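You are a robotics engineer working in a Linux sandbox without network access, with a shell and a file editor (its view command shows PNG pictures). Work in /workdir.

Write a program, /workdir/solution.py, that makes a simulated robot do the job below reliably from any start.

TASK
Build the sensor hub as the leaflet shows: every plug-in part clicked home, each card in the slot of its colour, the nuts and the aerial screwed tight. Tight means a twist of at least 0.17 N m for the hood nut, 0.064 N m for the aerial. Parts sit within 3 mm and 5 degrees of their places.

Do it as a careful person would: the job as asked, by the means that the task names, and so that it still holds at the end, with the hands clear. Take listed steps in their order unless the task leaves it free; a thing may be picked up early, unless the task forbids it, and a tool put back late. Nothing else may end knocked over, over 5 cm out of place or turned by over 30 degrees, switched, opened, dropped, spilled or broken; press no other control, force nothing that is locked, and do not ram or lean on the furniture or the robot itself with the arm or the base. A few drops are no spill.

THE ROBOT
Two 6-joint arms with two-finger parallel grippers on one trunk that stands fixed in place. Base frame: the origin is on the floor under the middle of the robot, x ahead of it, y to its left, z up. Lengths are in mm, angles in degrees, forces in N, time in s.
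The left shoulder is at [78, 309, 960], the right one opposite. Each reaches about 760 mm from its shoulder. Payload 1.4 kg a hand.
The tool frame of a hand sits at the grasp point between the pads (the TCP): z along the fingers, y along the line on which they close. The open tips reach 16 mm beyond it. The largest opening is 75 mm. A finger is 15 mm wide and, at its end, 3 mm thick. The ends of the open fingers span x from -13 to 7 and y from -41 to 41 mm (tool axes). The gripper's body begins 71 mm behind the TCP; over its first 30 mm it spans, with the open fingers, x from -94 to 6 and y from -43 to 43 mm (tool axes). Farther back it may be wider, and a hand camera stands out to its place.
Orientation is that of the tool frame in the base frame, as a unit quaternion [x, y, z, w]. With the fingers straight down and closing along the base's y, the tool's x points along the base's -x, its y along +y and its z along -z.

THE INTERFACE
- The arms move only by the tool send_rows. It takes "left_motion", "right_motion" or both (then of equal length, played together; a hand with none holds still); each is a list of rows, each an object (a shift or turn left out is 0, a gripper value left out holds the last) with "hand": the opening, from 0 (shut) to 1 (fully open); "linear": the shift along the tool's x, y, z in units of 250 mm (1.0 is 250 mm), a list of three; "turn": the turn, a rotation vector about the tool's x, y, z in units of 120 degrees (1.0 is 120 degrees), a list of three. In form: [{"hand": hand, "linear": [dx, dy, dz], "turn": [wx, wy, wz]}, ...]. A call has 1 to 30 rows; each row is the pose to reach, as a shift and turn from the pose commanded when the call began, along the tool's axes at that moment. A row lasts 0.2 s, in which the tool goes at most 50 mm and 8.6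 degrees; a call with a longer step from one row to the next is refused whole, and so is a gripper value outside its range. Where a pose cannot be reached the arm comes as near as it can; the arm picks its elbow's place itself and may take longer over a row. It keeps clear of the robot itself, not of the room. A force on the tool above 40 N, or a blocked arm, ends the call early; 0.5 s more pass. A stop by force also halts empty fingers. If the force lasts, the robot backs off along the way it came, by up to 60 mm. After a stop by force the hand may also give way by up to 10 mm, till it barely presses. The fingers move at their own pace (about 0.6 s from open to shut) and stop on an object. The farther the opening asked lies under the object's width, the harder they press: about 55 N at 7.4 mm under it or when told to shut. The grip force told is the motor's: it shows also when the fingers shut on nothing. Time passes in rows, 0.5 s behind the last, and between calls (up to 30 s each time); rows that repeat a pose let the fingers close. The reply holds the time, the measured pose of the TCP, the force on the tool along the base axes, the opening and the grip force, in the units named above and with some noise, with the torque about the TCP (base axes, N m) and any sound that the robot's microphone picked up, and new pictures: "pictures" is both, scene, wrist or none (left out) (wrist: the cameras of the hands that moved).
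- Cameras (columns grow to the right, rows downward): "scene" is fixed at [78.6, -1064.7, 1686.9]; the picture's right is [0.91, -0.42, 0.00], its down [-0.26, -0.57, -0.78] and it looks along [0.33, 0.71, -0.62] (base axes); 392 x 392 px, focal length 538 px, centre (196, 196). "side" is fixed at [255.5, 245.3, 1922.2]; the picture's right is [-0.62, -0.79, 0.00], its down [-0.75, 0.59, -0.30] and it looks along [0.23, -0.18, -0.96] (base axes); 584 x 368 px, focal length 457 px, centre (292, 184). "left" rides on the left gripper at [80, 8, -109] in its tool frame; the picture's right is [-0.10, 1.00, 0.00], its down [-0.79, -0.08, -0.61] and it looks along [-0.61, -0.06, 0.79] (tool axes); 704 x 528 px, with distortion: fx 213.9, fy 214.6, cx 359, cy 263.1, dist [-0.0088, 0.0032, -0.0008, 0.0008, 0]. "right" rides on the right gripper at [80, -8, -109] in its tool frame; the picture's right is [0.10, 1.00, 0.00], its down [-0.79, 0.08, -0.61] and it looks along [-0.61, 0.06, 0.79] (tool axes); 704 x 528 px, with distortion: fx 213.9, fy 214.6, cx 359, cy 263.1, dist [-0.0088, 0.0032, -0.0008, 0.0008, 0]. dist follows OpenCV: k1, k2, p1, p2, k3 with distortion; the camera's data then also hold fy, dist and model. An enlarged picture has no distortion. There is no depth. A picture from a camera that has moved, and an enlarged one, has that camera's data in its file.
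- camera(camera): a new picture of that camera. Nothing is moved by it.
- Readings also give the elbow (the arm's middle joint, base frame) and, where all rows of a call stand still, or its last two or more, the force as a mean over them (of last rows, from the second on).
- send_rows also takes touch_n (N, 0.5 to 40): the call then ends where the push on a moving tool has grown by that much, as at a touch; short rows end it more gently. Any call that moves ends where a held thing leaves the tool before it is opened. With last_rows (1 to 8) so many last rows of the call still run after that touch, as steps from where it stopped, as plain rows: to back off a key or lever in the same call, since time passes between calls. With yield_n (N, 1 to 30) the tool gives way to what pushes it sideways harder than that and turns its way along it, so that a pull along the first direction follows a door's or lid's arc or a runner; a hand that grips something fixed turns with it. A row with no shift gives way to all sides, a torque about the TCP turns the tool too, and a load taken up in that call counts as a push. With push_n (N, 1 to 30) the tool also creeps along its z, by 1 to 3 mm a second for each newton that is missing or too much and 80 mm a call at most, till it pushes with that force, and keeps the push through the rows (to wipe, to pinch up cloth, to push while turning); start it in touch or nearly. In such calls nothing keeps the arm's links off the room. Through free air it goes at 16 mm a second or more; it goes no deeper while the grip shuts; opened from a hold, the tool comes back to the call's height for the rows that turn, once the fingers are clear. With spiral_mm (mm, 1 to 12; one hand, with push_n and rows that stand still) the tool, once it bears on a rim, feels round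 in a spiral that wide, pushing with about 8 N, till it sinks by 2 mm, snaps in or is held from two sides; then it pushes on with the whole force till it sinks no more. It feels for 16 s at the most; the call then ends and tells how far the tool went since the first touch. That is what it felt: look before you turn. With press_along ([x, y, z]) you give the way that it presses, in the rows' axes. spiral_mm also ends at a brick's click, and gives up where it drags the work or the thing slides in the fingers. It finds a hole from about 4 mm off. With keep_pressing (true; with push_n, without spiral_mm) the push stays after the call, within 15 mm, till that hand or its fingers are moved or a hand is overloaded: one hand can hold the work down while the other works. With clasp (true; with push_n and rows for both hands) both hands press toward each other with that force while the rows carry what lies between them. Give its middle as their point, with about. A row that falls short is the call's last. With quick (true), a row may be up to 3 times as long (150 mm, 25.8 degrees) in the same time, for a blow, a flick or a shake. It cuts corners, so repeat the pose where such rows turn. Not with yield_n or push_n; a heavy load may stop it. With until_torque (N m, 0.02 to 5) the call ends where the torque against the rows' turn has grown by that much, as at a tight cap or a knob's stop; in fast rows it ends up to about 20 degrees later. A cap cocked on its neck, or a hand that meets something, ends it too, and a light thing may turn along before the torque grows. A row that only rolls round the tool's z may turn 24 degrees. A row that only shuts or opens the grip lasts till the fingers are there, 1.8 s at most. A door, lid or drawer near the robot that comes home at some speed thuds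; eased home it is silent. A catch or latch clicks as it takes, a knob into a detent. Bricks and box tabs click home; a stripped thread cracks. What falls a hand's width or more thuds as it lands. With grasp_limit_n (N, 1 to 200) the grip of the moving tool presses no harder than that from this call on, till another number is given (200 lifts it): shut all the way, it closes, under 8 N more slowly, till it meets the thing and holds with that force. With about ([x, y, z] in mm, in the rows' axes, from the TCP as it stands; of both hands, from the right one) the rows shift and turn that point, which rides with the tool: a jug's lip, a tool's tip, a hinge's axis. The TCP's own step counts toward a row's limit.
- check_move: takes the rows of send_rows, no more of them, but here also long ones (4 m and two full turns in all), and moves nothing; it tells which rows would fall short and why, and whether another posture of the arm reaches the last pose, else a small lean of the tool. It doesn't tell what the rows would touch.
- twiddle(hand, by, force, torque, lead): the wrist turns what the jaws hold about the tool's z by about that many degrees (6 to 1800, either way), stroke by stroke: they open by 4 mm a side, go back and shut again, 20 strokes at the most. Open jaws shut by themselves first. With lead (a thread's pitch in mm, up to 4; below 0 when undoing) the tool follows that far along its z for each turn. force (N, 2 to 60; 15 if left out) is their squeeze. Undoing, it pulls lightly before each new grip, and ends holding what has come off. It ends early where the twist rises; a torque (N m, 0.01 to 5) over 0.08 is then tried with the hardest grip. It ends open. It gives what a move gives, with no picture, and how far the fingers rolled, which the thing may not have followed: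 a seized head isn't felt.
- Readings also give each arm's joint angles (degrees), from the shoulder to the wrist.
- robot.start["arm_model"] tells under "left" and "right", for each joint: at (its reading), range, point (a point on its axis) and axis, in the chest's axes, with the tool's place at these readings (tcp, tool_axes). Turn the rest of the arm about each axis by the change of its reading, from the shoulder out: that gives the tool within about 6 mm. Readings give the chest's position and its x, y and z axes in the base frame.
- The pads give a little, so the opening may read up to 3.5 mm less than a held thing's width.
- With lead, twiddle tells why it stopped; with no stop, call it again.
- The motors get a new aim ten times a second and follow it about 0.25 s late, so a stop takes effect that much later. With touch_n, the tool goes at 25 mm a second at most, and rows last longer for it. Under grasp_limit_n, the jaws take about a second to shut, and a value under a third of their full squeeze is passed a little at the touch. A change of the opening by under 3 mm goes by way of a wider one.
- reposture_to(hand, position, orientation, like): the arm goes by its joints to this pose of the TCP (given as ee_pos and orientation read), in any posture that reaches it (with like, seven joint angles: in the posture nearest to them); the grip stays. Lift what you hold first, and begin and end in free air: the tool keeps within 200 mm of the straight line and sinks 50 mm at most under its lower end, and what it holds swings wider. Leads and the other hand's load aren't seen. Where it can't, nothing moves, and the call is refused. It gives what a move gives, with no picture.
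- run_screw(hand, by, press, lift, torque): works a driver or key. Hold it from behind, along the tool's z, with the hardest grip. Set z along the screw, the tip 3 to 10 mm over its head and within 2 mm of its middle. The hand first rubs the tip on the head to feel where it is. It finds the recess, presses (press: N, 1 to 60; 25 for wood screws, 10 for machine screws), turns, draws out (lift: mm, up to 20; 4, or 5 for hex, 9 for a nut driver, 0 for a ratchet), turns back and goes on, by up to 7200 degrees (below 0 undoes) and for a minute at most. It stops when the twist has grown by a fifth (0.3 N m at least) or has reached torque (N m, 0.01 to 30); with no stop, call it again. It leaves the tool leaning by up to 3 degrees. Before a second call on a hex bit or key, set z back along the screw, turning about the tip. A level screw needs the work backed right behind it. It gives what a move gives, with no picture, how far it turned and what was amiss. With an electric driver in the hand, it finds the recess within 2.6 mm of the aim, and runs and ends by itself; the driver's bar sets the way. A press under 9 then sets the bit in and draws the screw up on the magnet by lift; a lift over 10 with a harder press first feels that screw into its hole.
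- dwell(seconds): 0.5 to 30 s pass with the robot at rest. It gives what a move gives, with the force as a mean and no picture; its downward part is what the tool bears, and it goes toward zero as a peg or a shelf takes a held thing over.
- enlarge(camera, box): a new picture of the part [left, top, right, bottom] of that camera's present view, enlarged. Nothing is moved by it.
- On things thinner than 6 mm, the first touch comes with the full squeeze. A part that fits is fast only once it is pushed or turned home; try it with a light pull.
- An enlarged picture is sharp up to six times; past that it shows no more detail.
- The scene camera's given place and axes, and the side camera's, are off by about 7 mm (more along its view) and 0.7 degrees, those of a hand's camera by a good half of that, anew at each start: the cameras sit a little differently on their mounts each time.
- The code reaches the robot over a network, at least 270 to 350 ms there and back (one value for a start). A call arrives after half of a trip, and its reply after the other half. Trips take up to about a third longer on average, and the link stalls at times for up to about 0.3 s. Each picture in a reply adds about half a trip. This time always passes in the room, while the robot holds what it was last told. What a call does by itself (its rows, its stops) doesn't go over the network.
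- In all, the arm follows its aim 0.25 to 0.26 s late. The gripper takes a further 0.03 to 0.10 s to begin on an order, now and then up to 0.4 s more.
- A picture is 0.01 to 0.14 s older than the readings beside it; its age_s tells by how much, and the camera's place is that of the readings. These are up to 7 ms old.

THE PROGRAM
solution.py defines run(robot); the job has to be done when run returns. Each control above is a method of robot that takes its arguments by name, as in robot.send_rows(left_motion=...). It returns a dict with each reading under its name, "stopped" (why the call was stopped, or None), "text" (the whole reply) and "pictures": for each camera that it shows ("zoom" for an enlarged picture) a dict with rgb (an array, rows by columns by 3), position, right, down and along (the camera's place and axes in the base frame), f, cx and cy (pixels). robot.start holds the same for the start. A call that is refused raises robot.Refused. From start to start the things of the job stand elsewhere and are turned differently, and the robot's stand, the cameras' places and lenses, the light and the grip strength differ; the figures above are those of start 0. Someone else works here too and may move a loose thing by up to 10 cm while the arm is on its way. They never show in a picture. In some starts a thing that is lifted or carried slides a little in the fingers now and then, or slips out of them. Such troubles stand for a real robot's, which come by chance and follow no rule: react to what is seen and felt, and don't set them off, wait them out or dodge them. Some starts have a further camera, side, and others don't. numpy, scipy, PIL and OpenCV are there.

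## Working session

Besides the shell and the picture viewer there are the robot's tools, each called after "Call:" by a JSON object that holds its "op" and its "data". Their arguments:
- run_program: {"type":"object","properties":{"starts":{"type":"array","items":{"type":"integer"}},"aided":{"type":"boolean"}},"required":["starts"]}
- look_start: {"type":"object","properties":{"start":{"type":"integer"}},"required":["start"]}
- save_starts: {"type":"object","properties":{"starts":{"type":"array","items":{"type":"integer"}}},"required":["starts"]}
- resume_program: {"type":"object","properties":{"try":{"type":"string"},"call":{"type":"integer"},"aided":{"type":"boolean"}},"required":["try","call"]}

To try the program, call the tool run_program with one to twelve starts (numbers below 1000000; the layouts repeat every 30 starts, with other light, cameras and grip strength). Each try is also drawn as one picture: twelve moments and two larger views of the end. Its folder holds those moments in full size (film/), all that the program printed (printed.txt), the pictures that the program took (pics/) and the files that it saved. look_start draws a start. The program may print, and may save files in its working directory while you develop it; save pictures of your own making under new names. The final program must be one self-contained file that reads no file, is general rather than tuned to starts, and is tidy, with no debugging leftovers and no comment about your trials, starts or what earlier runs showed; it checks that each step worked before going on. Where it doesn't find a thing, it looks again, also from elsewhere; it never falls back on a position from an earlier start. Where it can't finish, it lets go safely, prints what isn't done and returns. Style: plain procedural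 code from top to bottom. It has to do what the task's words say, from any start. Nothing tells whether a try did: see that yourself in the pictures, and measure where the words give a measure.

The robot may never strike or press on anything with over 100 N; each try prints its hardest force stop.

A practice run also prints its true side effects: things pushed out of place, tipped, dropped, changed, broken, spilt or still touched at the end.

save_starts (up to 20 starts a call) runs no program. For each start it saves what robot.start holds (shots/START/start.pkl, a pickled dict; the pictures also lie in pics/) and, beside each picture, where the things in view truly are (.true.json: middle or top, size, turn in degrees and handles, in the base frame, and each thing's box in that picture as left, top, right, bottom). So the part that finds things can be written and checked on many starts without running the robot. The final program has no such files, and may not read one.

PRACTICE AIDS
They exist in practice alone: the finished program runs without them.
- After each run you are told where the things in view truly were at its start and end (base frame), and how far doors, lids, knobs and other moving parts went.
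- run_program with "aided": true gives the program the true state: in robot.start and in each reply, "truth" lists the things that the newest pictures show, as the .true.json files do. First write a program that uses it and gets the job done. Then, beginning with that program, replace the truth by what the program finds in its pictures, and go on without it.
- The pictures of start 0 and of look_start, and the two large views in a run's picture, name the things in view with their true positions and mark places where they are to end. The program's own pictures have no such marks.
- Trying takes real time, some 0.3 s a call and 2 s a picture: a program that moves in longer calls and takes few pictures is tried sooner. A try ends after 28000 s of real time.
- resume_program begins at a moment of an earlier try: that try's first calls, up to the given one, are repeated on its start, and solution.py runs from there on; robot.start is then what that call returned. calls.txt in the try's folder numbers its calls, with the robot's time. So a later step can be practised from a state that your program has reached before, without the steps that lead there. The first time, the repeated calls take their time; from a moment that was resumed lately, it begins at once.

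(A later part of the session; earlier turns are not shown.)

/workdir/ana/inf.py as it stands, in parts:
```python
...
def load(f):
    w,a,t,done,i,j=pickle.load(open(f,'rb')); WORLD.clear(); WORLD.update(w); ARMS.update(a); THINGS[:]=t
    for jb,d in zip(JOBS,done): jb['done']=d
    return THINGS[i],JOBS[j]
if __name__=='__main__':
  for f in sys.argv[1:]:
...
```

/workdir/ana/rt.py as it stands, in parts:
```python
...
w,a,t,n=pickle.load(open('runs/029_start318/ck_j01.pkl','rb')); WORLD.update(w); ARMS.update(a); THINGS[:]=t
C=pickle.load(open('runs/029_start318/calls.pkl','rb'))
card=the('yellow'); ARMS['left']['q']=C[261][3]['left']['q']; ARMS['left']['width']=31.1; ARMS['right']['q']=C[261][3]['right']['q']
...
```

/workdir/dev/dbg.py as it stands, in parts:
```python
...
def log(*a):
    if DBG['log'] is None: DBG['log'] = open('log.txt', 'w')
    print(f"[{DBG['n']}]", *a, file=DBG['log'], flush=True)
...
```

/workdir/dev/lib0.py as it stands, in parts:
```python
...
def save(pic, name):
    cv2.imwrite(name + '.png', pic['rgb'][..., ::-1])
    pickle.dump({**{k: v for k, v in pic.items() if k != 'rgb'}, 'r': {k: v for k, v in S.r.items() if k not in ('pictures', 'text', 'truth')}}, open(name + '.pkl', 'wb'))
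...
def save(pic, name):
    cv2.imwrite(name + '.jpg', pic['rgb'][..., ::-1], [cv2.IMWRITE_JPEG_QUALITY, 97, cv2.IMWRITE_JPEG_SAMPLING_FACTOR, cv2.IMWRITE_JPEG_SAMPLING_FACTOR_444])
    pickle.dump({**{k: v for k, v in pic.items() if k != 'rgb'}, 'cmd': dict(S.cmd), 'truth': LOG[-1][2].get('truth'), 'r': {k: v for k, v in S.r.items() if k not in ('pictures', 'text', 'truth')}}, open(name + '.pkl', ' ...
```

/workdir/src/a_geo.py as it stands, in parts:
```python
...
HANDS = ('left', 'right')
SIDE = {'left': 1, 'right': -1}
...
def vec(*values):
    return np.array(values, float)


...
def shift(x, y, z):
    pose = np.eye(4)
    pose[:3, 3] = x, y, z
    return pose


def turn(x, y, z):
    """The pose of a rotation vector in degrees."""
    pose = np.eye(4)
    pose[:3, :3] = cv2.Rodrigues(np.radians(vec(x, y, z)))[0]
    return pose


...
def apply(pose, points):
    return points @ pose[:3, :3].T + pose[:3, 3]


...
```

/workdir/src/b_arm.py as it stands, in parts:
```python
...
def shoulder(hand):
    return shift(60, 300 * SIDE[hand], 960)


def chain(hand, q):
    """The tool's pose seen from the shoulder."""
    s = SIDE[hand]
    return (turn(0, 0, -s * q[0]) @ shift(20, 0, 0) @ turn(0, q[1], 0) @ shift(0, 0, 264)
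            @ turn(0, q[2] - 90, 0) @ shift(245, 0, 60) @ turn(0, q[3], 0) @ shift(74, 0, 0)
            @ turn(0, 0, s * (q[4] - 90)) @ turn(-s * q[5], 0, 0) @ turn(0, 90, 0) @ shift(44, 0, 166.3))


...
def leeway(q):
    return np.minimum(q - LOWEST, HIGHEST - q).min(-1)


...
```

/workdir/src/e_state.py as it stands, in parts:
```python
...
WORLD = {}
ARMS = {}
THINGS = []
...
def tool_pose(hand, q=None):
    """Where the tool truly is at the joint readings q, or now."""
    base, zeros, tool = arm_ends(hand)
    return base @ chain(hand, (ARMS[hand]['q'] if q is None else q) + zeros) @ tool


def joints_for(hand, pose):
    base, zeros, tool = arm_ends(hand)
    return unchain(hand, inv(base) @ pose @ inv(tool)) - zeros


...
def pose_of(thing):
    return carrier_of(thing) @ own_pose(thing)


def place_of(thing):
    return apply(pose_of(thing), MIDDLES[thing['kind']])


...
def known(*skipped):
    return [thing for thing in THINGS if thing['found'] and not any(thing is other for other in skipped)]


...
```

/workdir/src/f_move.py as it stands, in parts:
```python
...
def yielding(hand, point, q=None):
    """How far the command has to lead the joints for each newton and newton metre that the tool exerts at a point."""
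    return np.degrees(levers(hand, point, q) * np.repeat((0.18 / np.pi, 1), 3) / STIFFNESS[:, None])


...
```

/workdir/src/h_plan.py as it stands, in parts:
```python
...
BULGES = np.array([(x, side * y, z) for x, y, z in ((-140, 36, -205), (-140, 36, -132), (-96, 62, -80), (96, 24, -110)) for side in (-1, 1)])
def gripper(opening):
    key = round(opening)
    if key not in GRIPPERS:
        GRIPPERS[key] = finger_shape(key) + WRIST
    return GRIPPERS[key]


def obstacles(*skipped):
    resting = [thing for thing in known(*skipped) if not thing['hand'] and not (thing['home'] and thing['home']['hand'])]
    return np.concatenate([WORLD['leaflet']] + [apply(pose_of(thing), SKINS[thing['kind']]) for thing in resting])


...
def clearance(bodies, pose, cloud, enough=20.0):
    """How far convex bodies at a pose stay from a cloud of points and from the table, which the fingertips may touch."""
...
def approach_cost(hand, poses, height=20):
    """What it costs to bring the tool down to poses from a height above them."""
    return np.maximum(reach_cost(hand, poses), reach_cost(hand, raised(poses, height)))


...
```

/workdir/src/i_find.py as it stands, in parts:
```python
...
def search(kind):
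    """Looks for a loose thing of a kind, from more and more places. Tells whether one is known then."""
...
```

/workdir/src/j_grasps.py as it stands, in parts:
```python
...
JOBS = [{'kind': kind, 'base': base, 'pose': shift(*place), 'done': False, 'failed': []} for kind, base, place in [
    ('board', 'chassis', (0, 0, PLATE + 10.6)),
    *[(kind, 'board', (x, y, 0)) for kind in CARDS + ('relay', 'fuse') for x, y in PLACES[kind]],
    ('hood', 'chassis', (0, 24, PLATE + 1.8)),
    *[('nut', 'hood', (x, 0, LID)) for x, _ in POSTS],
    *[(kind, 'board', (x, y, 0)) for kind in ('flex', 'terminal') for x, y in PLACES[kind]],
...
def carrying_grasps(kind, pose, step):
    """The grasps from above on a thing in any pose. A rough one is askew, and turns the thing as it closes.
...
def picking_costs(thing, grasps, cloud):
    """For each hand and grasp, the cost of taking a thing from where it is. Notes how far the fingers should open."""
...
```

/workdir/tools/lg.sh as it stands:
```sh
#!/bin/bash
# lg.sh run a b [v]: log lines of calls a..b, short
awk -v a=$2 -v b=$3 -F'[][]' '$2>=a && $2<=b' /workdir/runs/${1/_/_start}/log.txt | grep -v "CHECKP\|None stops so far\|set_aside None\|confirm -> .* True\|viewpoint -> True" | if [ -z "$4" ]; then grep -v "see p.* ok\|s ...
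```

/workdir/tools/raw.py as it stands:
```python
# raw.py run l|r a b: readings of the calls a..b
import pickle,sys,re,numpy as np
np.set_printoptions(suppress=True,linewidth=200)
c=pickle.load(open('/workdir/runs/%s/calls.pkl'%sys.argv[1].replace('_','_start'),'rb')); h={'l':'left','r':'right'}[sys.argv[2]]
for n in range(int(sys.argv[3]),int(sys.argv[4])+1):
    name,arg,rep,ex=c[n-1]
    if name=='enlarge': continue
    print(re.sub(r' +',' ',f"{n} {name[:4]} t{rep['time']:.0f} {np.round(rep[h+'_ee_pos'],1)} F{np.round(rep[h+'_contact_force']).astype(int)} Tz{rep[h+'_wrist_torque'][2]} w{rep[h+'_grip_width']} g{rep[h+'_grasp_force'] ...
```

```bash
cd /workdir && python3 tools/raw.py 030_392 r 794 803; echo; python3 tools/raw.py 030_20 r 798 809; echo;  python3 tools/raw.py 029_318 r 1109 1114; echo; python3 tools/raw.py 029_332 r 960 968; W=170 tools/lg.sh 029_332 964 972 | grep -v viewpoint; sed -n 76,135p src/c_models.py; grep -n "def do_job ====\|do_job =====" runs/029_start318/log.txt | tail -4
```

```text
794 send t1704 [356.4 5.6 808.1] F[-2 -1 4] Tz-0.04 w22.8 g58 q6 50.2 lag -0.2 
795 send t1711 [355.1 4.3 803.3] F[0 0 0] Tz0.01 w22.8 g58 q6 49.8 lag 0.3 
797 send t1717 [355.3 4.5 802.3] F[-2 -1 3] Tz0.04 w22.8 g58 q6 49.8 lag 0.1 
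798 send t1718 [356. 4.6 803.1] F[0 0 0] Tz-0.02 w28.8 g0 q6 49.8 lag -0.0 
799 send t1719 [355.1 3.7 805. ] F[0 0 0] Tz0.0 w28.8 g0 q6 49.7 lag 0.1 
800 send t1721 [356.6 3.9 807.2] F[0 0 1] Tz0.04 w22.7 g58 q6 49.7 lag 0.1 
801 send t1724 [353.8 4.8 803.2] F[0 1 1] Tz0.03 w22.7 g58 q6 49.8 lag 0.0 
802 send t1726 [354.6 6.3 804.8] F[0 0 1] Tz0.0 w30.9 g0 q6 49.7 lag 0.1 
803 send t1727 [355.1 3.9 848.4] F[-1 0 0] Tz0.0 w30.9 g0 q6 49.3 lag -0.2 

798 send t1783 [356.5 35.1 796.5] F[0 0 2] Tz-0.01 w22.6 g57 q6 47.7 lag -0.1 
799 send t1790 [358.6 35.7 794.8] F[-1 0 2] Tz-0.01 w22.6 g58 q6 48.0 lag -0.1 
802 send t1798 [359. 35.1 794.4] F[-1 -2 1] Tz-0.06 w22.6 g57 q6 46.7 lag -0.6 
803 send t1800 [359.3 35.2 794.9] F[0 0 0] Tz-0.02 w28.6 g0 q6 46.7 lag 0.0 
804 send t1801 [358.4 34.6 796.9] F[ 0 2 -1] Tz0.0 w28.6 g0 q6 46.7 lag -0.0 
805 send t1802 [358.4 34.6 796.8] F[0 1 0] Tz-0.03 w23.0 g57 q6 46.7 lag -0.0 
806 send t1804 [354.7 35.8 790.3] F[-2 -2 19] Tz-0.06 w22.8 g57 q6 46.7 lag -0.6 
807 repo t1805 [358.7 34.6 794.7] F[0 1 2] Tz-0.05 w22.9 g57 q6 46.7 lag 0.0 
808 send t1807 [358.3 35.6 794.7] F[-1 1 1] Tz-0.04 w27.5 g0 q6 46.7 lag 0.0 
809 send t1808 [358.3 34.9 839.5] F[ 0 1 -2] Tz0.0 w27.5 g0 q6 46.7 lag -0.0 

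1110 send t2386 [ 299.5 -235.6 992.9] F[1 0 1] Tz0.01 w74.8 g0 q6 -75.3 lag 0.0 
1111 send t2389 [ 299.4 -235.6 992.9] F[1 0 1] Tz0.01 w74.8 g0 q6 -75.3 lag 0.0 
1112 send t2396 [ 299.3 -235.4 992.8] F[ 1 -1 0] Tz-0.02 w74.8 g0 q6 -75.3 lag 0.0 
1113 send t2398 [ 299.2 -235.4 992.8] F[ 0 -1 1] Tz-0.04 w74.8 g0 q6 -75.3 lag 0.0 
1114 send t2399 [ 299.2 -235.4 992.8] F[2 1 0] Tz0.0 w74.8 g0 q6 -75.3 lag 0.0 

960 send t2127 [356. 36.9 800.5] F[-1 -2 3] Tz0.02 w13.0 g58 q6 -36.9 lag 0.2 
961 send t2134 [357. 36.3 795. ] F[0 0 0] Tz-0.02 w13.0 g58 q6 -37.5 lag -0.1 
964 send t2142 [357.3 37.3 794.8] F[2 1 1] Tz0.0 w13.0 g58 q6 -37.5 lag -0.0 
965 send t2144 [356.1 38.2 795.7] F[-1 0 0] Tz0.01 w19.1 g0 q6 -37.0 lag -0.5 
966 send t2145 [355.6 38. 796.8] F[ 1 0 -1] Tz0.02 w19.1 g0 q6 -37.0 lag -0.0 
967 send t2146 [357.3 38.8 798.2] F[0 1 0] Tz0.0 w13.0 g58 q6 -37.1 lag 0.1 
968 send t2150 [357.2 37.6 794.9] F[-2 0 1] Tz-0.02 w13.0 g58 q6 -37.1 lag -0.0 
[964] > send_rows None heard: pop
[967] t2146 grip_anew -> True width 13.0
[968] > send_rows None heard: snap
[968] t2150 push_home -> True [-1 -1.3 -2.7 -0.1 0.2 0.1]
[970] t2153 do_job -> flex DONE=True cpu 350
[970] t2153 do_job ===== flex [0 -48]
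[970] t2153 pick left flex fit w24 open40 tilt0 at [410 188.6 740 ] y0.4 l0.0 q[10 38 109 36 88 100]
# Where the plug-in parts go on the board, and the sockets' length, width, height, material and key.
PLACES = {'blue': [(-95, 20)], 'yellow': [(-67, 20)], 'red': [(-39, 20)],
          'relay': [(98, 38), (66, 38), (34, 38)], 'fuse': [(82, -3), (42, -3)],
          'flex': [(-96, -48), (-64, -48), (-32, -48), (0, -48)], 'terminal': [(32, -48), (64, -48), (96, -48)]}
SOCKETS = {'relay': (19.6, 32.6, 7, 'black', 3.8), 'fuse': (30.6, 14.6, 6, 'black', None),
           'flex': (28.6, 16.6, 4.2, 'cream', 5), 'terminal': (26.6, 18.6, 6, 'green', 5)}
PLATE = 16.7
LID = 65
PINS = [(-109, 58), (109, -12)]
STANDOFFS = [(x, y) for x in (-109, 0, 109) for y in (-58, 58)] + PINS[1:]
POSTS = [(-125, 24), (125, 24)]


def board_shape():
    shape = [box((-115, 115), (-65, 65), (-1.6, 0), 'pcb'), box((-14, 8), (-11.5, 27.5), (0, 24.4), 'black', 1),
             box(span(-3, 18.5), span(8, 7.5), (24.4, 24.45), 'white')]
    shape += [rod(x, y, (0, 0.05), 7.7, 'gold') for x, y in PINS]
    shape += [box(span(x, 7.8), span(-31, 4.4), (0, 1), 'black') for x in range(-100, 100, 32)]
    for colour in CARDS:
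        x, y = PLACES[colour][0]
        shape += [box(span(x, 18.6), span(y, 69.3), (0, 0.05), colour), box(span(x, 6.7), span(y, 40.4), (0, 7.4), 'black')]
        shape += [box(span(x, 7.9), span(y + side * 28.2, 7.3), (0, 20), 'white') for side in (-1, 1)]
    return shape + [body for kind in SOCKETS for x, y in PLACES[kind] for body in socket(x, y, *SOCKETS[kind])]


def chassis_shape():
    return ([box((-145, 145), (-75, 75), (0, PLATE - 1), 'table'), box((-145, 145), (-75, 75), (PLATE - 1, PLATE), 'metal', 0.5)]
            + [rod(x, y, (PLATE, PLATE + 9), 8.5, 'gold', 6, phase=0.5) for x, y in STANDOFFS]
            + [rod(x, y, (PLATE + 9, PLATE + 14.5), 3.7, 'post', 8) for x, y in PINS]
            + [rod(x, y, (PLATE, PLATE + 63.2), 11.4, 'post', 6, phase=0.5) for x, y in POSTS]
            + [rod(x, y, (PLATE + 63.2, PLATE + 76.4), 6, 'post', 8) for x, y in POSTS]
            + [rod(x, y, (PLATE + 76.4, PLATE + 79), 6, 'post', 8, top=3.5) for x, y in POSTS])


def hood_shape():
    return [box((-138, 138), (-46.8, 46.8), (11.5, LID), 'hood', 0.5), box((-137, 137), (44, 46.85), (0, LID - 3), 'hood', 0.5),
            *[box(span(x, 3), (-46.9, 46.9), (0, LID - 3), 'hood', 0.5) for x in (-136.55, 136.55)],
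            box(span(0, 54), span(0, 16.6), (LID, LID + 15.5), 'black', 1.5), box(span(-70, 67), span(-30, 14.3), (LID, LID + 0.05), 'white'),
            rod(75, 0, (LID, LID + 3), 12, 'gold', 6, phase=0.5), rod(75, 0, (LID + 3, LID + 10), 5, 'gold', 8),
            *[rod(x, 0, (LID, LID + 0.05), 5.2, 'black') for x, _ in POSTS]]


SHAPES = {
    'chassis': chassis_shape(), 'board': board_shape(), 'hood': hood_shape(),
    **{colour: card_shape(colour) for colour in CARDS},
    'relay': [box((-7.5, 7.5), (-14, 14), (4.2, 27), 'orange', 1), box(span(0, 14.3), span(0, 27.3), (0, 4.2), 'black'),
              box(span(3.8, 3.3), (-16, -14), (1, 4.4), 'orange'), box(span(0, 6.8), span(-10.8, 3.4), (27, 27.1), 'white')],
    'fuse': [box((-13, 13), (-5, 5), (0, 18), 'purple', 1)] + [box(span(x, 6.1), (-5.1, 5.1), (0, 5), 'white') for x in (-8, 8)],
    'flex': [box((-12, 12), (-6.1, 6.1), (0, 12), 'cream', 1), box(span(5.1, 2.9), (-8.3, -6), (1, 3.4), 'cream'),
             box(span(-5.5, 9.7), (-0.2, 0.2), (12, 31.2), 'brown'), box(span(-5.5, 9.7), span(0, 3.8), (31.2, 38), 'black', 0.5)]
    + [box(span(x, 1.8), (-6.2, 6.2), (0, 5.1), 'table', 0.4) for x in (-11.2, 11.2)],
    'terminal': [box((-11, 11), (-7, 7), (0, 18), 'green', 1), box(span(5, 3), (-9, -7), (1, 5), 'green')]
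    + [box(span(x, 4), (-7.1, -7), (8.8, 13.3), 'black') for x in (-7.1, 0, 7.1)]
    + [rod(x, 1, (18, 18.2), 4.5, 'white') for x in (-7.1, 0, 7.1)],
    'nut': [rod(0, 0, (4, 14), 24.2, 'black', 20), rod(0, 0, (0, 4), 13, 'black')],
    'aerial': [rod(0, 0, (0, 13.4), 15.2, 'gold'), rod(0, 0, (13.4, 28), 15.3, 'black'), rod(0, 0, (28, 34.5), 15.3, 'black', top=9.8),
               rod(0, 0, (34.5, 74), 9.8, 'black', top=8), rod(0, 0, (74, 76), 8, 'black', top=5)]}
CORNERS = {kind: np.concatenate([body['points'] for body in shape]) for kind, shape in SHAPES.items()}
MIDDLES = {kind: (points.min(0) + points.max(0)) / 2 for kind, points in CORNERS.items()}
COUNTS = {'chassis': 1, 'board': 1, 'hood': 1, **{kind: len(PLACES[kind]) for kind in PLACES}, 'nut': 2, 'aerial': 1}
1408:[1114] t2399 do_job ===== terminal [ 32. -48.]
1438:[1133] t2448 do_job ===== terminal [ 64. -48.]
1486:[1171] t2532 do_job ===== terminal [ 96. -48.]
1538:[1206] t2609 do_job ===== aerial [75.  0.]
```

```bash
cd /workdir && W=190 tools/lg.sh 030_25 779 852 | grep -v "viewpoint\|settle\|bear\|confirm\|feel_b" | cut -c1-190; echo; W=190 tools/lg.sh 030_24 640 653 | grep -v "viewpoint\|settle\|bear\|confirm\|feel_b"; grep -c "heard: snap" runs/030_start*/log.txt | tr '\n' ' '
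```

```text
[779] t1616 do_job -> flex DONE=True cpu 272
[779] t1616 do_job ===== flex [-64 -48]
[779] t1616 pick right flex fit w12 open28 tilt10 at [334.8 -167.1 740 ] y-45.9 l0.1 q[30 25 128 27 79 -105]
[787] t1639 pick -> True width 11.0
[787] t1639 line_up right flex goal [351.5 104.7 768 ] y-89.7 l0.3
[789] see p789 r flex NO sh 0.49 chi -1 srch 21 d [5 0.1 7 -1.2 8.5 0.2] sd [3.1 0.5 4.4 1.6 1.7 1.8] 0.1s
[789] see p789 r flex NO sh 0.52 chi -1 srch 64 d [14.5 1.6 17 -0.2 14.8 0.7] sd [2.3 0.5 4.5 1.6 1.7 1.7] 0.1s
[790] see p790 r flex NO sh 0.40 chi -1 srch 21 d [1.2 -0.4 3.5 -1.5 6.8 0.2] sd [3.3 0.5 4.3 1.6 1.7 1.8] 0.1s
[790] see p790 r flex NO sh 0.49 chi -1 srch 64 d [14.4 1.7 16.8 -0.1 14.4 0.8] sd [2.4 0.6 4.4 1.6 1.7 1.7] 0.1s
[790] t1643 line_up -> [] [2 -0.5 40.4 0.2 -0.1 0 ] q[57 57 53 58 82 -33]
[790] t1643 set_aside flex
[790] t1643 put_down right [410 -165 740] y180.0 l0.0
[797] t1660 check_board begin
[797] t1660 check_board -> True
[797] t1660 pick right flex fit w12 open28 tilt10 at [526 -132.6 740 ] y-14.2 l0.1 q[20 59 64 45 95 34]
[805] t1680 pick -> True width 11.0
[805] t1680 put_down right [522 -163 740] y0.0 l0.0
[812] t1688 pick right flex fit w24 open40 tilt28 at [521.3 -163.2 740 ] y-0.3 l0.1 q[12 52 79 39 62 -76]
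[820] t1710 pick -> True width 23.3
[820] t1710 line_up right flex goal [351.5 104.9 767.9] y-89.8 l0.3
[823] t1719 line_up -> ['right'] [-0.5 -1.1 12 -0.5 0 -0.1] q[60 48 77 36 112 57]
[824] t1719 tuck_in [1 -1] from [0.3 -0.5 12.3 -0.4 0.5 -0.3]
[829] > send_rows None right hand out of reach, approached as far as the arm can: row 8 (row 8: the arm would meet the robot's body; short by 3.0 mm and 1.0 degrees)
[829] t1731 tuck_in -> [-2.6 0.1 3.2 7.3 7.6 0.4] F[2 2 2]
[830] see p830 r flex NO sh 0.69 chi 23 srch 21 d [-0 -6.3 0.8 -8.2 0.8 -2.6] sd [0.7 3.2 1 1.8 1.7 2.2] 0.2s
[830] t1731 has_entered -> flex False [-2.5 -1.3 3 -1.4 7.6 -0.3]
[836] see p836 l flex NO sh 0.39 chi -1 srch 37 d [-1.3 1.8 0 -7 0.4 0.3] sd [14.8 7.4 2.8 4 8.6 3.9] 0.4s
[836] see p836 l flex NO sh 0.53 chi -1 srch 71 d [-5.1 0.9 2.6 7.7 0.4 0.4] sd [13.5 6 4.3 3.8 3.8 3.7] 0.4s
[836] t1742 tuck_in [-1 1] from [-0.7 -3.7 9.2 -3.5 7.6 0.2]
[840] t1759 tuck_in -> [0.2 0.9 1.7 0 -0.2 -0.2] F[-0 -2 2]
[842] see p842 l flex NO sh 0.36 chi -1 srch 33 d [0 3.3 -0.4 -2.5 -0.8 -1.2] sd [64.5 33.8 31.8 5.1 4.5 8.2] 0.4s
[842] see p842 l flex NO sh 0.00 chi -1 srch 71 d [0.1 3.3 -11.4 1.9 0.1 0.1] sd [82.6 42.2 38.9 46.1 81.3 93 ] 0.3s
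[842] t1759 has_entered -> flex True [0.1 0 2.2 0.8 -0.6 -0.5]
[843] > send_rows None right hand out of reach, approached as far as the arm can: row 3 (row 3: the arm would meet the robot's body; short by 4.0 mm and 1.0 degrees)
[847] t1771 grip_anew -> True width 23.0
[848] > send_rows None right hand out of reach, approached as far as the arm can: row 3 (row 3: the arm would meet the robot's body; short by 7.0 mm and 1.0 degrees)
[850] > send_rows None heard: snap
[852] t1778 grip_anew -> True width 23.1
[852] t1778 push_home -> True [-0.1 -5 -5.4 -1.2 -0 0.5]

[640] see p640 l flex NO sh 0.38 chi -1 srch 42 d [-1.3 2.3 -1.3 5.4 1.4 -1.2] sd [14.5 5.3 5 4.2 6.3 3.9] 0.4s
[640] see p640 l flex NO sh 0.21 chi -1 srch 71 d [-0.6 -1.6 -6.1 -22 -0.5 3.2] sd [9.5 3.9 1.7 2.5 4.8 1.7] 0.4s
[640] t1357 tuck_in [1 1] from [1.6 -4.2 15.8 -12.9 -0.6 1.4]
[645] t1376 tuck_in -> [2 0.6 3.2 0.9 0.1 -0.8] F[-1 -0 1]
[646] see p646 r chassis NO sh 0.54 chi -1 srch 15 d [-1.1 -1.8 0.7 0.5 0 -0.5] sd [0.3 1.1 0.4 0.3 0.2 0.2] 0.2s
[647] see p647 l flex NO sh 0.32 chi -1 srch 31 d [-1 2.9 0.4 0 1.7 2.6] sd [33.7 9.9 13.1 4.5 8.2 2.5] 0.4s
[647] see p647 l flex NO sh 0.63 chi -1 srch 70 d [-4.3 3.9 8.8 4.4 1.2 0.2] sd [13.5 4.3 5.2 2.2 2.7 2.9] 0.4s
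[647] t1376 has_entered -> flex True [0.1 -0.8 4.1 1.7 -0.8 -0.9]
[650] > send_rows None right hand out of reach, approached as far as the arm can: row 7 (row 7: the arm would meet the robot's body; short by 11.0 mm and 2.0 degrees)
[650] t1390 push_home -> True [4 -3.2 -2.5 1 -1 0.2]
[653] t1394 do_job -> flex DONE=True cpu 335
[653] t1394 do_job ===== flex [0 -48]
[653] t1394 pick right flex fit w12 open28 tilt55 at [630.6 -306.1 740 ] y113.4 l0.1 q[10 76 41 48 141 65]
runs/030_start20/log.txt:15 runs/030_start21/log.txt:15 runs/030_start22/log.txt:15 runs/030_start23/log.txt:15 runs/030_start24/log.txt:13 runs/030_start25/log.txt:15 runs/030_start26/log.txt:15 runs/030_start27/log.txt:15 runs/030_start28/log.txt:15 runs/030_start29/log.txt:15 runs/030_start392/log.txt:15 runs/030_start404/log.txt:15 
```

```bash
cd /workdir && export OMP_NUM_THREADS=1 OPENBLAS_NUM_THREADS=1; grep -h "heard" runs/02[5-9]_start*/log.txt runs/030_start*/log.txt | sed -E 's/^\[[0-9]+\] +> //; s/None//; s/(left|right) hand.*\| //' | cut -c1-70 | sort | uniq -c | sort -rn | head -12
cat > ana/snaps.py <<'E'
import glob,re,sys
for d in sorted(sum([glob.glob(f'runs/{r}_start*') for r in sys.argv[1:]],[])):
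    cur=None; out=[]
    for l in open(d+'/log.txt',errors='ignore'):
        m=re.search(r'^\[(\d+)\].*do_job ===== (\w+)',l)
        if m: cur=[m[2],m[1],'']
        if cur and 'heard' in l: cur[2]+=''.join(w[0] for w in re.findall('snap|pop',l))
        m=re.search(r'do_job -> (\w+) DONE=True',l)
        if m and cur and m[1] in('blue','red','yellow','relay','fuse','flex','terminal') and cur[2]!='s': out.append(f'{cur[0]}@{cur[1]}:{cur[2] or "-"}')
    if out: print(d[5:],*out)
E
python3 ana/snaps.py 025 026 027 028 029 030
cat > ana/body.py <<'E'
import glob,re,sys,pickle,numpy as np
exec(''.join(open(f).read() for f in sorted(glob.glob('src/[a-c]_*.py'))))
np.set_printoptions(precision=0,suppress=True,linewidth=200)
for d in sorted(glob.glob('runs/02[5-9]_start*')+glob.glob('runs/030_start*')):
    L=[l for l in open(d+'/log.txt',errors='ignore') if 'out of reach' in l]
    if not L: continue
    try: c=pickle.load(open(d+'/calls.pkl','rb'))
    except Exception: continue
    for l in L[:4]:
        n=int(l[1:l.index(']')]); h='left' if 'left hand out' in l else 'right'
        if n>len(c): continue
        e=c[n-1][3][h]; P=shoulder(h)@chain(h,e['q'])
        print(d[5:],n,h[0],'q',e['q'],'tcp',P[:3,3],re.search(r'\(row.*?\)',l)[0][1:75].replace("the arm would meet the robot's ",'').replace('degrees',''))
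E
python3 ana/body.py
```

```text
    327 send_rows  heard: snap
     11 send_rows  heard: snap | stops so far: 1, the hardest at 40 N
      5 send_rows  heard: thud
      4 send_rows  heard: snap | stops so far: 2
      4 send_rows  heard: pop
      2 reposture_to  heard: pop
      1 send_rows stopped in row 17 (stopped in row 17 (right hand): the held 
      1 send_rows stopped in row 13 (stopped in row 13 (right hand): the held 
      1 send_rows stopped in row 10 (stopped in row 10 (left hand): the held t
025_start212 terminal@428:ps
029_start318 flex@1091:sp
029_start332 fuse@448:- flex@940:ps
030_start20 flex@771:sp
030_start24 flex@624:-
030_start25 flex@755:sp
030_start392 flex@777:sp
029_start304 182 l q [  7.  32.  74.  87.  60. 100.] tcp [417. 135. 980.] row 4: joint 4 at its end (1 is at the shoulder)
029_start304 741 l q [ 48.  31. 117.  28.  99.  60.] tcp [277.  46. 768.] row 7: body; short by 3.0 mm and 0.0 degree
029_start309 332 r q [ 4. 41. 85. 87. 43. 62.] tcp [ 372. -131.  940.] row 3: joint 4 at its end (1 is at the shoulder)
029_start332 842 r q [ 59.  44.  87.  26. 115.  57.] tcp [345. 108. 800.] row 7: body; short by 9.0 mm and 1.0 degree
029_start361 998 l q [ 54.  21. 119.  43. 130.  89.] tcp [299.  93. 829.] row 21: body; short by 16.0 mm and 6.0 degr
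029_start361 1000 l q [ 54.  21. 119.  42. 130.  89.] tcp [299.  94. 829.] row 2: body; short by 17.0 mm and 6.0 degre
030_start20 806 r q [ 57.  34. 113.   2. 122.  47.] tcp [355.  36. 790.] row 6: body; short by 14.0 mm and 2.0 degre
030_start21 216 r q [ 5. 39. 79. 87. 50. 58.] tcp [ 384. -138.  955.] row 4: joint 4 at its end (1 is at the shoulder)
030_start24 650 r q [ 60.  41. 128. -38. 144.  30.] tcp [372.   0. 774.] row 7: body; short by 11.0 mm and 2.0 degre
030_start25 773 r q [ 63.  47.  85.  21. 116.  59.] tcp [331. 154. 801.] row 8: body; short by 6.0 mm and 1.0 degree
030_start25 776 r q [ 63.  55.  68.  39. 113.  59.] tcp [331. 156. 793.] row 6: body; short by 11.0 mm and 2.0 degre
030_start25 829 r q [ 62.  42.  94.  16. 116.  57.] tcp [333. 125. 799.] row 8: body; short by 3.0 mm and 1.0 degree
030_start25 843 r q [ 63.  47.  86.  23. 122.  56.] tcp [336. 125. 794.] row 3: body; short by 4.0 mm and 1.0 degree
```

```bash
cd /workdir && export OMP_NUM_THREADS=1 OPENBLAS_NUM_THREADS=1; ls ana dev | tr '\n' ' '; grep -n "^WRIST" -A4 src/c_models.py; cat > ana/body2.py <<'E'
import glob,re,sys,pickle,numpy as np
exec(''.join(open(f).read() for f in sorted(glob.glob('src/[a-h]_*.py'))))
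np.set_printoptions(precision=0,suppress=True,linewidth=220)
WORLD['state']=np.zeros(54)
def feats(h,q):
    P=shoulder(h)@chain(h,q); s=SIDE[h]; B=apply(P,BULGES); b=B[np.argmin(B[:,0])]
    el=apply(shoulder(h) @ turn(0, 0, -s * q[0]) @ shift(20, 0, 0) @ turn(0, q[1], 0), vec(0, 0, 264))
    return f"q{q} tcp{P[:3,3]*(1,s,1)} wrist{apply(P,vec(-44,0,-166.3))*(1,s,1)} cam{apply(P,vec(80,8*s,-109))*(1,s,1)} bulge{b*(1,s,1)}#{np.argmin(B[:,0])} elbow{el*(1,s,1)}"
for r,n,h,F in [('029_start332',842,'right',18),('030_start20',806,'right',16),('030_start24',650,'right',18),('030_start25',776,'right',16),('030_start25',843,'right',10),('030_start25',773,'right',3),('030_start25',829,'right',3),('029_start304',741,'left',18),('029_start361',998,'left',0)]:
    c=pickle.load(open(f'runs/{r}/calls.pkl','rb')); q=c[n-1][3][h]['q']; ARMS[h]={'q':q}
    aim=q-F*yielding(h,tool_pose(h)[:3,3])[:,2]
    print(r[4:],n,F,re.sub(' +',' ',feats(h,aim)))
E
python3 ana/body2.py
```

```text
ana: aer.py aer2.py aer3.py body.py cal1.py cal16.pkl cal2.py cal3.py cal4.pkl cal4.py cal5.py cal7.pkl cal8.pkl crops.py drydbg.py faces.py far.py ffcheck.py ffcheck2.py find1.py find2.py fing.py fitstat.py flex.py fr.py fr2.py fr3.py fr4.py fric.py fric2.py hood1.py inf.py ins.py lensb.py m1.py maps.py mock.py parts1.pkl parts1.py parts2.py pushes.py reach.py rec1.py replay.py rt.py slides.py slips.py slot.py snaps.py strays.py why.py  dev: d_vision_old.py dbg.py e1.py e2.py e3.py e4.py e5.py e6.py lib0.py params.py t1.py t10.py t11.py t12.py t13.py t14.py t15.py t2.py t3.py t4.py t5.py t6.py t7.py t8.py t9.py 137:WRIST = [box((-76, -12), (-32, 32), (-205, -100), 'finger'), box((-140, -12), (-36, 36), (-205, -132), 'finger'),
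138-         box((8, 66), (-22, 22), (-125, -80), 'finger'),
139-         solid([(x, y, z) for x, z in ((64, -94), (84, -94), (100, -119), (64, -128)) for y in (-24, 24)], 'finger')]
140-
141-
start332 842 18 q[ 59. 51. 91. 30. 112. 56.] tcp[305. -62. 731.] wrist[281. -74. 901.] cam[189. -58. 801.] bulge[174. -89. 793.]#7 elbow[ 174. 107. 1128.]
start20 806 16 q[ 57. 39. 116. 7. 117. 46.] tcp[314. 2. 735.] wrist[262. -5. 899.] cam[189. 16. 785.] bulge[172. -14. 775.]#7 elbow[ 162. 145. 1166.]
start24 650 18 q[ 60. 46. 131. -32. 135. 31.] tcp[332. 32. 709.] wrist[222. 19. 840.] cam[200. 59. 711.] bulge[185. 33. 692.]#7 elbow[ 165. 117. 1142.]
start25 776 16 q[ 63. 61. 71. 41. 111. 59.] tcp[ 300. -114. 726.] wrist[ 281. -127. 897.] cam[ 187. -108. 800.] bulge[ 170. -139. 792.]#7 elbow[ 175. 78. 1089.]
start25 843 10 q[ 63. 50. 88. 26. 119. 55.] tcp[ 314. -100. 751.] wrist[ 261. -103. 915.] cam[188. -87. 800.] bulge[ 173. -118. 791.]#7 elbow[ 159. 101. 1130.]
start25 773 3 q[ 63. 48. 85. 21. 116. 59.] tcp[ 325. -146. 786.] wrist[ 268. -118. 946.] cam[ 198. -127. 830.] bulge[ 183. -160. 827.]#7 elbow[ 156. 107. 1137.]
start25 829 3 q[ 62. 43. 95. 16. 115. 57.] tcp[ 327. -117. 785.] wrist[270. -89. 945.] cam[200. -97. 828.] bulge[ 185. -130. 825.]#7 elbow[ 155. 124. 1153.]
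start304 741 18 q[ 48. 35. 119. 28. 100. 60.] tcp[258. 71. 740.] wrist[282. 56. 910.] cam[167. 47. 837.] bulge[148. 59. 838.]#7 elbow[ 175. 174. 1177.]
start361 998 0 q[ 54. 21. 119. 43. 130. 89.] tcp[299. 93. 829.] wrist[244. 45. 985.] cam[188. 23. 862.] bulge[167. 29. 853.]#7 elbow[ 126. 208. 1207.]
```

```bash
cd /workdir && export OMP_NUM_THREADS=1 OPENBLAS_NUM_THREADS=1; cat > ana/body3.py <<'E'
import glob,re,sys,pickle,numpy as np
exec(''.join(open(f).read() for f in sorted(glob.glob('src/[a-h]_*.py'))))
np.set_printoptions(precision=0,suppress=True,linewidth=220)
WORLD['state']=np.zeros(54); R=[]
for d in sorted(glob.glob('runs/02[5-9]_start*')+glob.glob('runs/030_start*')):
    try: c=pickle.load(open(d+'/calls.pkl','rb'))
    except Exception: continue
    L=open(d+'/log.txt',errors='ignore').read()
    snaps={int(n) for n in re.findall(r'\[(\d+)\] +> send_rows None heard: snap\n\[\d+\] t\d+ +push_home',L)}
    for n,(name,a,r,ex) in enumerate(c,1):
        if name!='send_rows': continue
        for h in HANDS:
            q=ex[h]['q']; s=SIDE[h]; push=n in snaps and np.abs(q-c[n-2][3][h]['q']).max()>0.15
            if push: ARMS[h]={'q':q}; q=q-18*yielding(h,tool_pose(h)[:3,3])[:,2]
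            P=shoulder(h)@chain(h,q); cam=apply(P,vec(80,8*s,-109))*(1,s,1)
            R.append([*q,*cam,apply(P,BULGES)[:,0].min(),push])
R=np.array(R); np.save('/tmp/R.npy',R); R=R[np.unique(R[:,:6].round(),axis=0,return_index=True)[1]]
print('highest q0'); print(R[np.argsort(-R[:,0])[:14]])
print('pushes by q0'); P=R[R[:,-1]>0]; print(P[np.argsort(-P[:,0])[:12]])
for lo,hi in((-300,-80),(-80,0),(0,80),(80,160),(160,300)):
    S=R[(R[:,7]>lo)&(R[:,7]<hi)&(R[:,8]<900)]; print('cam y',lo,hi); print(S[np.argsort(S[:,6])[:4]])
E
python3 ana/body3.py
```

```text
highest q0
[[  68.   72.   41.   63.   91. -105.  387. -180.  878.  159.    0.]
 [  67.   71.   42.   63.   90. -104.  386. -178.  878.  159.    0.]
 [  67.   72.   41.   63.   91. -105.  387. -180.  878.  160.    0.]
 [  67.   71.   42.   63.   91. -105.  387. -179.  879.  159.    0.]
 [  67.   66.   30.   83.   90. -110.  382. -176.  971.  159.    0.]
 [  67.   68.   37.   71.   90. -109.  388. -187.  930.  162.    0.]
 [  67.   70.   35.   71.   91. -105.  389. -180.  919.  162.    0.]
 [  67.   70.   41.   65.   90. -106.  389. -178.  890.  163.    0.]
 [  66.   63.   46.   66.   90.  -57.  343.  -75.  920.  180.    0.]
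 [  65.   70.   33.   77.   90. -105.  399. -162.  920.  175.    0.]
 [  65.   70.   36.   74.   89. -109.  401. -168.  906.  178.    0.]
 [  65.   70.   40.   69.   89. -107.  402. -164.  888.  178.    0.]
 [  65.   72.   41.   67.   89. -109.  402. -167.  866.  179.    0.]
 [  65.   72.   42.   66.   89. -109.  402. -165.  866.  179.    0.]]
pushes by q0
[[  58.   64.   63.   42.  114.   51.  243. -102.  797.  227.    1.]
 [  55.   44.  114.   -2.  122.   42.  216.   12.  757.  201.    1.]
 [  54.   64.   63.   43.  113.   51.  265.  -88.  801.  250.    1.]
 [  54.   68.   55.   49.  113.   49.  272.  -90.  807.  257.    1.]
 [  52.   56.   77.   49.   88.  -37.  343.   63.  852.  274.    1.]
 [  52.   46.   98.   28.  109.   47.  217.   -2.  811.  200.    1.]
 [  52.   64.   61.   48.  113.   49.  276.  -68.  812.  261.    1.]
 [  51.   58.   70.   43.  111.   50.  268.  -65.  824.  253.    1.]
 [  51.   57.   74.   51.   86.  -36.  347.   63.  852.  285.    1.]
 [  51.   59.   72.   36.  113.   46.  279.  -59.  803.  264.    1.]
 [  51.   61.   69.   42.  111.   48.  274.  -59.  806.  259.    1.]
 [  51.   62.   67.   44.  112.   45.  277.  -51.  810.  261.    1.]]
cam y -300 -80
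[[  56.   56.   72.   51.   87.   55.  197.  -82.  877.  180.    0.]
 [  56.   53.   71.   53.   87.   55.  198.  -83.  897.  181.    0.]
 [  57.   57.   68.   52.   87.   70.  199. -127.  885.  180.    0.]
 [  58.   62.   58.   59.   91.   52.  199. -100.  878.  180.    0.]]
cam y -80 0
[[ 53.  49.  85.  46.  91.  52. 198. -40. 873. 181.   0.]
 [ 53.  48.  84.  48.  91.  52. 198. -40. 881. 182.   0.]
 [ 53.  45.  90.  41.  88.  37. 199.  -2. 879. 175.   0.]
 [ 53.  45.  90.  42.  88.  37. 199.  -1. 879. 175.   0.]]
cam y 0 80
[[ 48.  31. 117.  28.  99.  61. 179.  31. 860. 160.   0.]
 [ 48.  31. 117.  28.  99.  60. 180.  31. 861. 161.   0.]
 [ 48.  28. 116.  32.  99.  60. 180.  31. 879. 161.   0.]
 [ 48.  31. 117.  28.  99.  59. 180.  33. 860. 161.   0.]]
cam y 80 160
[[ 38.  29. 126.  25.  91.  56. 181.  82. 863. 161.   0.]
 [ 38.  23. 125.  32.  91.  56. 181.  82. 894. 161.   0.]
 [ 38.  26. 126.  27.  91.  57. 182.  83. 873. 161.   0.]
 [ 54.  27. 144. -24. 130.  38. 192.  93. 772. 180.   0.]]
cam y 160 300
[[ 38. -17. 157. -10.  91.   5. 190. 194. 884. 163.   0.]
 [ 41.  -2. 155. -17. 114.  20. 197. 169. 850. 180.   0.]
 [ 23. -18. 164. -12.  66. -18. 201. 260. 855. 169.   0.]
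 [ 23. -17. 164. -13.  66. -18. 202. 260. 853. 169.   0.]]
```

```bash
cd /workdir && export OMP_NUM_THREADS=1 OPENBLAS_NUM_THREADS=1; cat ana/why.py | head -30; cat ana/maps.py | head -30; W=170 tools/lg.sh 030_24 483 490 v | grep -v viewpoint | head -14;  W=170 tools/lg.sh 030_24 543 549 v | grep -v viewpoint | head
```

```text
__name__='x'; exec(open('/workdir/ana/find2.py').read())
ims=[]
for a in sys.argv[1:]:
    run,kind=a.split(':')[:2]; run=run.replace('_','_start'); start_replay(run); st=int(run.split('start')[1])
    w,_,t,_=pickle.load(open(f'/workdir/runs/{run}/ck_replay.pkl','rb')); WORLD.update(w); THINGS[:]=t
    ps=[vec(*k[1:]) for k in truth(st) if k[0]==kind and all(norm(vec(*k[1:])-place_of(o))>30 for o in things_of(kind) if o['found'])] if a.count(':')<2 else [vec(*map(float,a.split(':')[2].split(',')))]
    for p in ps[:1]:
      print(a,p)
      for d in wides():
        goto(d); u=pixels_of(d,p)
        if not in_frame(d,u,10): continue
        col=hues(d); im=d['rgb'].copy(); s=''
        for hull in blobs(col,MAIN[kind]):
            if norm(centroid(hull)-u)<45 and cv2.contourArea(hull)>60:
                cv2.polylines(im,[hull.astype('i4')],True,(255,0,255)); P=silhouette_poses(d,kind,hull)
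                s+=f' free {stands_free(col,hull)} n {len(P)}'
                if P:
                    z=snap(d['hand'],apply(P[0],CORNERS[kind])); th=[t for t in things_of(kind) if not t['found']][0]; r=best_match(z,th,P); s+=f" f{z['f']:.0f} score {r[0]:.0f}"
        print('  ',d['n'],s); c=u.astype(int); im=cv2.resize(np.pad(im,((70,70),(70,70),(0,0)))[c[1]:c[1]+140,c[0]:c[0]+140],None,fx=2,fy=2); cv2.putText(im,f"{st}:{d['n']}",(3,14),0,.45,(255,255,0),1); ims.append(im)
out('a',tile(ims,5))
import sys,pickle,glob,numpy as np,cv2
src=''.join(open(f).read() for f in sorted(glob.glob('/workdir/src/[a-y]_*.py'))); exec(src)
ims=[]
for r in sys.argv[1:]:
    w,a,t,n=pickle.load(open('/workdir/runs/%s/ck_survey.pkl'%r.replace('_','_start'),'rb')); WORLD.clear(); WORLD.update(w); ARMS.update(a); THINGS[:]=t
    im=np.where(WORLD['bench'][...,None],(200,200,200),(60,60,60)).astype(np.uint8)
    for th in known():
        m=footprints([corners_of(th)]); im[m]=(0,140,0) if th['kind']=='board' else (200,100,0) if th['kind']=='hood' else (255,255,255) if th['kind']=='chassis' else (0,0,255)
    if 'extra' in globals(): extra(im)
    if 'tall' in WORLD: im[cells_of(WORLD['tall'])]=(0,255,255)
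    for x in (400,600,800): im[int((x-150)/4),::4]=(255,0,255)
    im=np.ascontiguousarray(im[::-1,::-1]); cv2.putText(im,r,(2,12),0,0.4,(0,255,255)); ims.append(im)
while len(ims)%3: ims.append(0*ims[0])
cv2.imwrite('/workdir/v/a.png',np.vstack([np.hstack(ims[i:i+3]) for i in range(0,len(ims),3)]))
[483] t1029 do_job -> fuse DONE=True cpu 208
[483] t1029 do_job ===== fuse [42 -3]
[483] t1029 make_way fuse [724.5 -22 740 ] y-169.2 l0.0
[483] t1029 make_way -> False
[483] t1029 lose fuse [724 -22 749]
[486] see p486 r fuse ok sh 0.79 chi 0 srch 6 d [-5.1 1.6 -1.9 -0.4 0.5 -0.1] sd [10.8 3.6 4.2 3.3 3.3 3.3] 0.1s
[486] recog p486 fuse 12 YES [725 -20 749] -169 0 0.3s
[486] t1033 make_way fuse [725.4 -20.3 740 ] y-168.7 l0.0
[486] t1033 make_way -> False
[486] t1033 lose fuse [725 -20 749]
[489] see p489 r fuse ok sh 0.79 chi 0 srch 6 d [4.8 -1.5 -1.8 0.2 -0.7 -0.1] sd [10.7 3.6 4.2 3.3 3.3 3.3] 0.1s
[489] recog p489 fuse 12 YES [727 -23 749] 11 0 0.3s
[489] t1037 make_way fuse [726.8 -22.9 740 ] y11.2 l0.0
[489] t1037 make_way -> False
[543] see p543 r fuse ok sh 0.81 chi 0 srch 6 d [-3.8 1.2 -1.4 -0.3 0.8 -0.1] sd [10.5 3.6 4.2 3.3 3.3 3.3] 0.0s
[543] recog p543 fuse 12 YES [727 -21 749] -169 0 0.2s
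[543] t1132 make_way hood [791.9 -417.9 741.6] y119.9 l0.2
[543] t1132 make_way -> False
[543] t1132 lose hood [792 -418 782]
[545] recog p545 hood 4 no [780 -406 740] 0.5s
[547] see p547 r hood ok sh 0.89 chi 0 srch 6 d [1.4 8.6 2.3 -0.1 -0 0 ] sd [0.3 1.3 0.5 0.4 0.2 0.3] 0.1s
[547] recog p547 hood 6 YES [788 -420 784] 120 1 0.4s
[547] t1142 make_way hood [789 -420.1 743.4] y120.2 l0.8
[547] t1142 make_way -> False
```

```bash
cd /workdir && export OMP_NUM_THREADS=1 OPENBLAS_NUM_THREADS=1; cat > ana/far2.py <<'E'
import sys,pickle,glob,numpy as np,cv2
exec(''.join(open(f).read() for f in sorted(glob.glob('/workdir/src/[a-y]_*.py'))))
np.set_printoptions(precision=1,suppress=True,linewidth=200)
def load(r,ck):
    w,a,t,n=pickle.load(open('/workdir/runs/%s/ck_%s.pkl'%(r.replace('_','_start'),ck),'rb')); WORLD.clear(); WORLD.update(w); ARMS.update(a); THINGS[:]=t
    for j,d in zip(JOBS,pickle.load(open('/workdir/runs/%s/jobs_%s.pkl'%(r.replace('_','_start'),ck),'rb'))): j['done']=d
if __name__=='__main__':
    load('030_24','j07')
    print('err',WORLD['state'][27:42]); L=WORLD['leaflet']; print(L[L[:,2]<741][::4,:2].T.round())
    for th in known():
        if th['kind'] in('fuse','hood') and not th['home']:
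            g=carrying_grasps(th['kind'],pose_of(th),15); T=pose_of(th)@np.array([e['pose'] for e in g]); q=joints_for('right',T); rc=approach_cost('right',T)
            print(th['kind'],place_of(th),len(g),np.isfinite(rc).sum())
            pc=picking_costs(th,g,obstacles())
            for i in np.argsort(-np.minimum(leeway(q),20)-q[:,2]/100)[:8]:
                print('  ',g[i]['use'],g[i]['family'],round(g[i]['width']),q[i],round(rc[i],1),pc[1,i],'gap',round(clearance(gripper(min(75,g[i]['width']+7)),T[i],obstacles()),1),'leaflet',round(clearance(gripper(min(75,g[i]['width']+7)),T[i],L),1))
E
python3 ana/far2.py; python3 ana/maps.py 030_24
```

```text
err [-11.1   0.7   1.3  -0.3  -0.6   0.5   0.1   0.7   0.1  -3.3   1.2   3.8  -0.4   0.   -2.3]
[[ 834.  810.  770.  774.  774.  778.  782.  786.  786.  790.  794.  794.  794.  798.  802.  822.]
 [-272. -240. -208. -176. -144. -112.  -80.  -48.  -16.   16.   48.   80.  112.  144.  176.  208.]]
hood [ 791.7 -417.8  781.8] 384 0
   carry -12 56 [ -6.1  83.6  13.7  95.6  95.6 -38.7] inf inf gap 3.3 leaflet 20.0
   rough -12 59 [ -5.1  83.4  13.7  93.8  97.7 -52.6] inf inf gap -1.5 leaflet -1.5
   rough 0 59 [ -7.   82.3  13.7  87.1  88.6 -55.1] inf inf gap 3.0 leaflet 20.0
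   rough 10 59 [ -8.8  81.6  13.7  81.8  80.7 -56.4] inf inf gap 2.6 leaflet 20.0
   rough 20 59 [-10.7  81.4  13.7  76.3  72.4 -57. ] inf inf gap 2.6 leaflet 20.0
   rough 28 59 [-12.3  81.6  13.7  71.5  65.6 -56.9] inf inf gap 2.6 leaflet 20.0
   rough 36 59 [-13.9  82.1  13.7  66.3  58.7 -56.2] inf inf gap 2.4 leaflet 20.0
   rough 43 59 [-15.3  82.9  13.7  61.2  52.7 -54.9] inf inf gap 2.4 leaflet 20.0
fuse [724.5 -22.  749. ] 424 7
   rough 66 16 [ 21.   80.5  46.6 -10.1  84.8  -5. ] 0.7 inf gap -17.5 leaflet -17.5
   rough 66 10 [ 24.9  81.2  44.8  -8.3 102.1   2.9] 1.1 inf gap -17.5 leaflet -17.5
   rough 66 16 [21.  83.5 40.4 -6.9 84.9 -4.9] 2.4 inf gap -17.5 leaflet -17.5
   rough 62 16 [21.  82.8 38.2 -0.1 84.9 -5.2] 3.4 inf gap -6.1 leaflet -6.1
   carry 66 10 [ 24.7  85.1  36.6  -4.  101.8   2.8] 4.3 inf gap -17.5 leaflet -17.5
   rough 62 10 [ 24.7  83.8  36.    2.1 101.4   3.7] 4.7 inf gap -6.1 leaflet -6.1
   rough 66 22 [ 17.3  85.8  35.   -2.2  67.8 -13. ] 5.3 inf gap -17.5 leaflet -17.5
   rough 62 16 [21.1 87.3 29.   4.7 85.  -5.2] inf inf gap -6.1 leaflet -6.1
```

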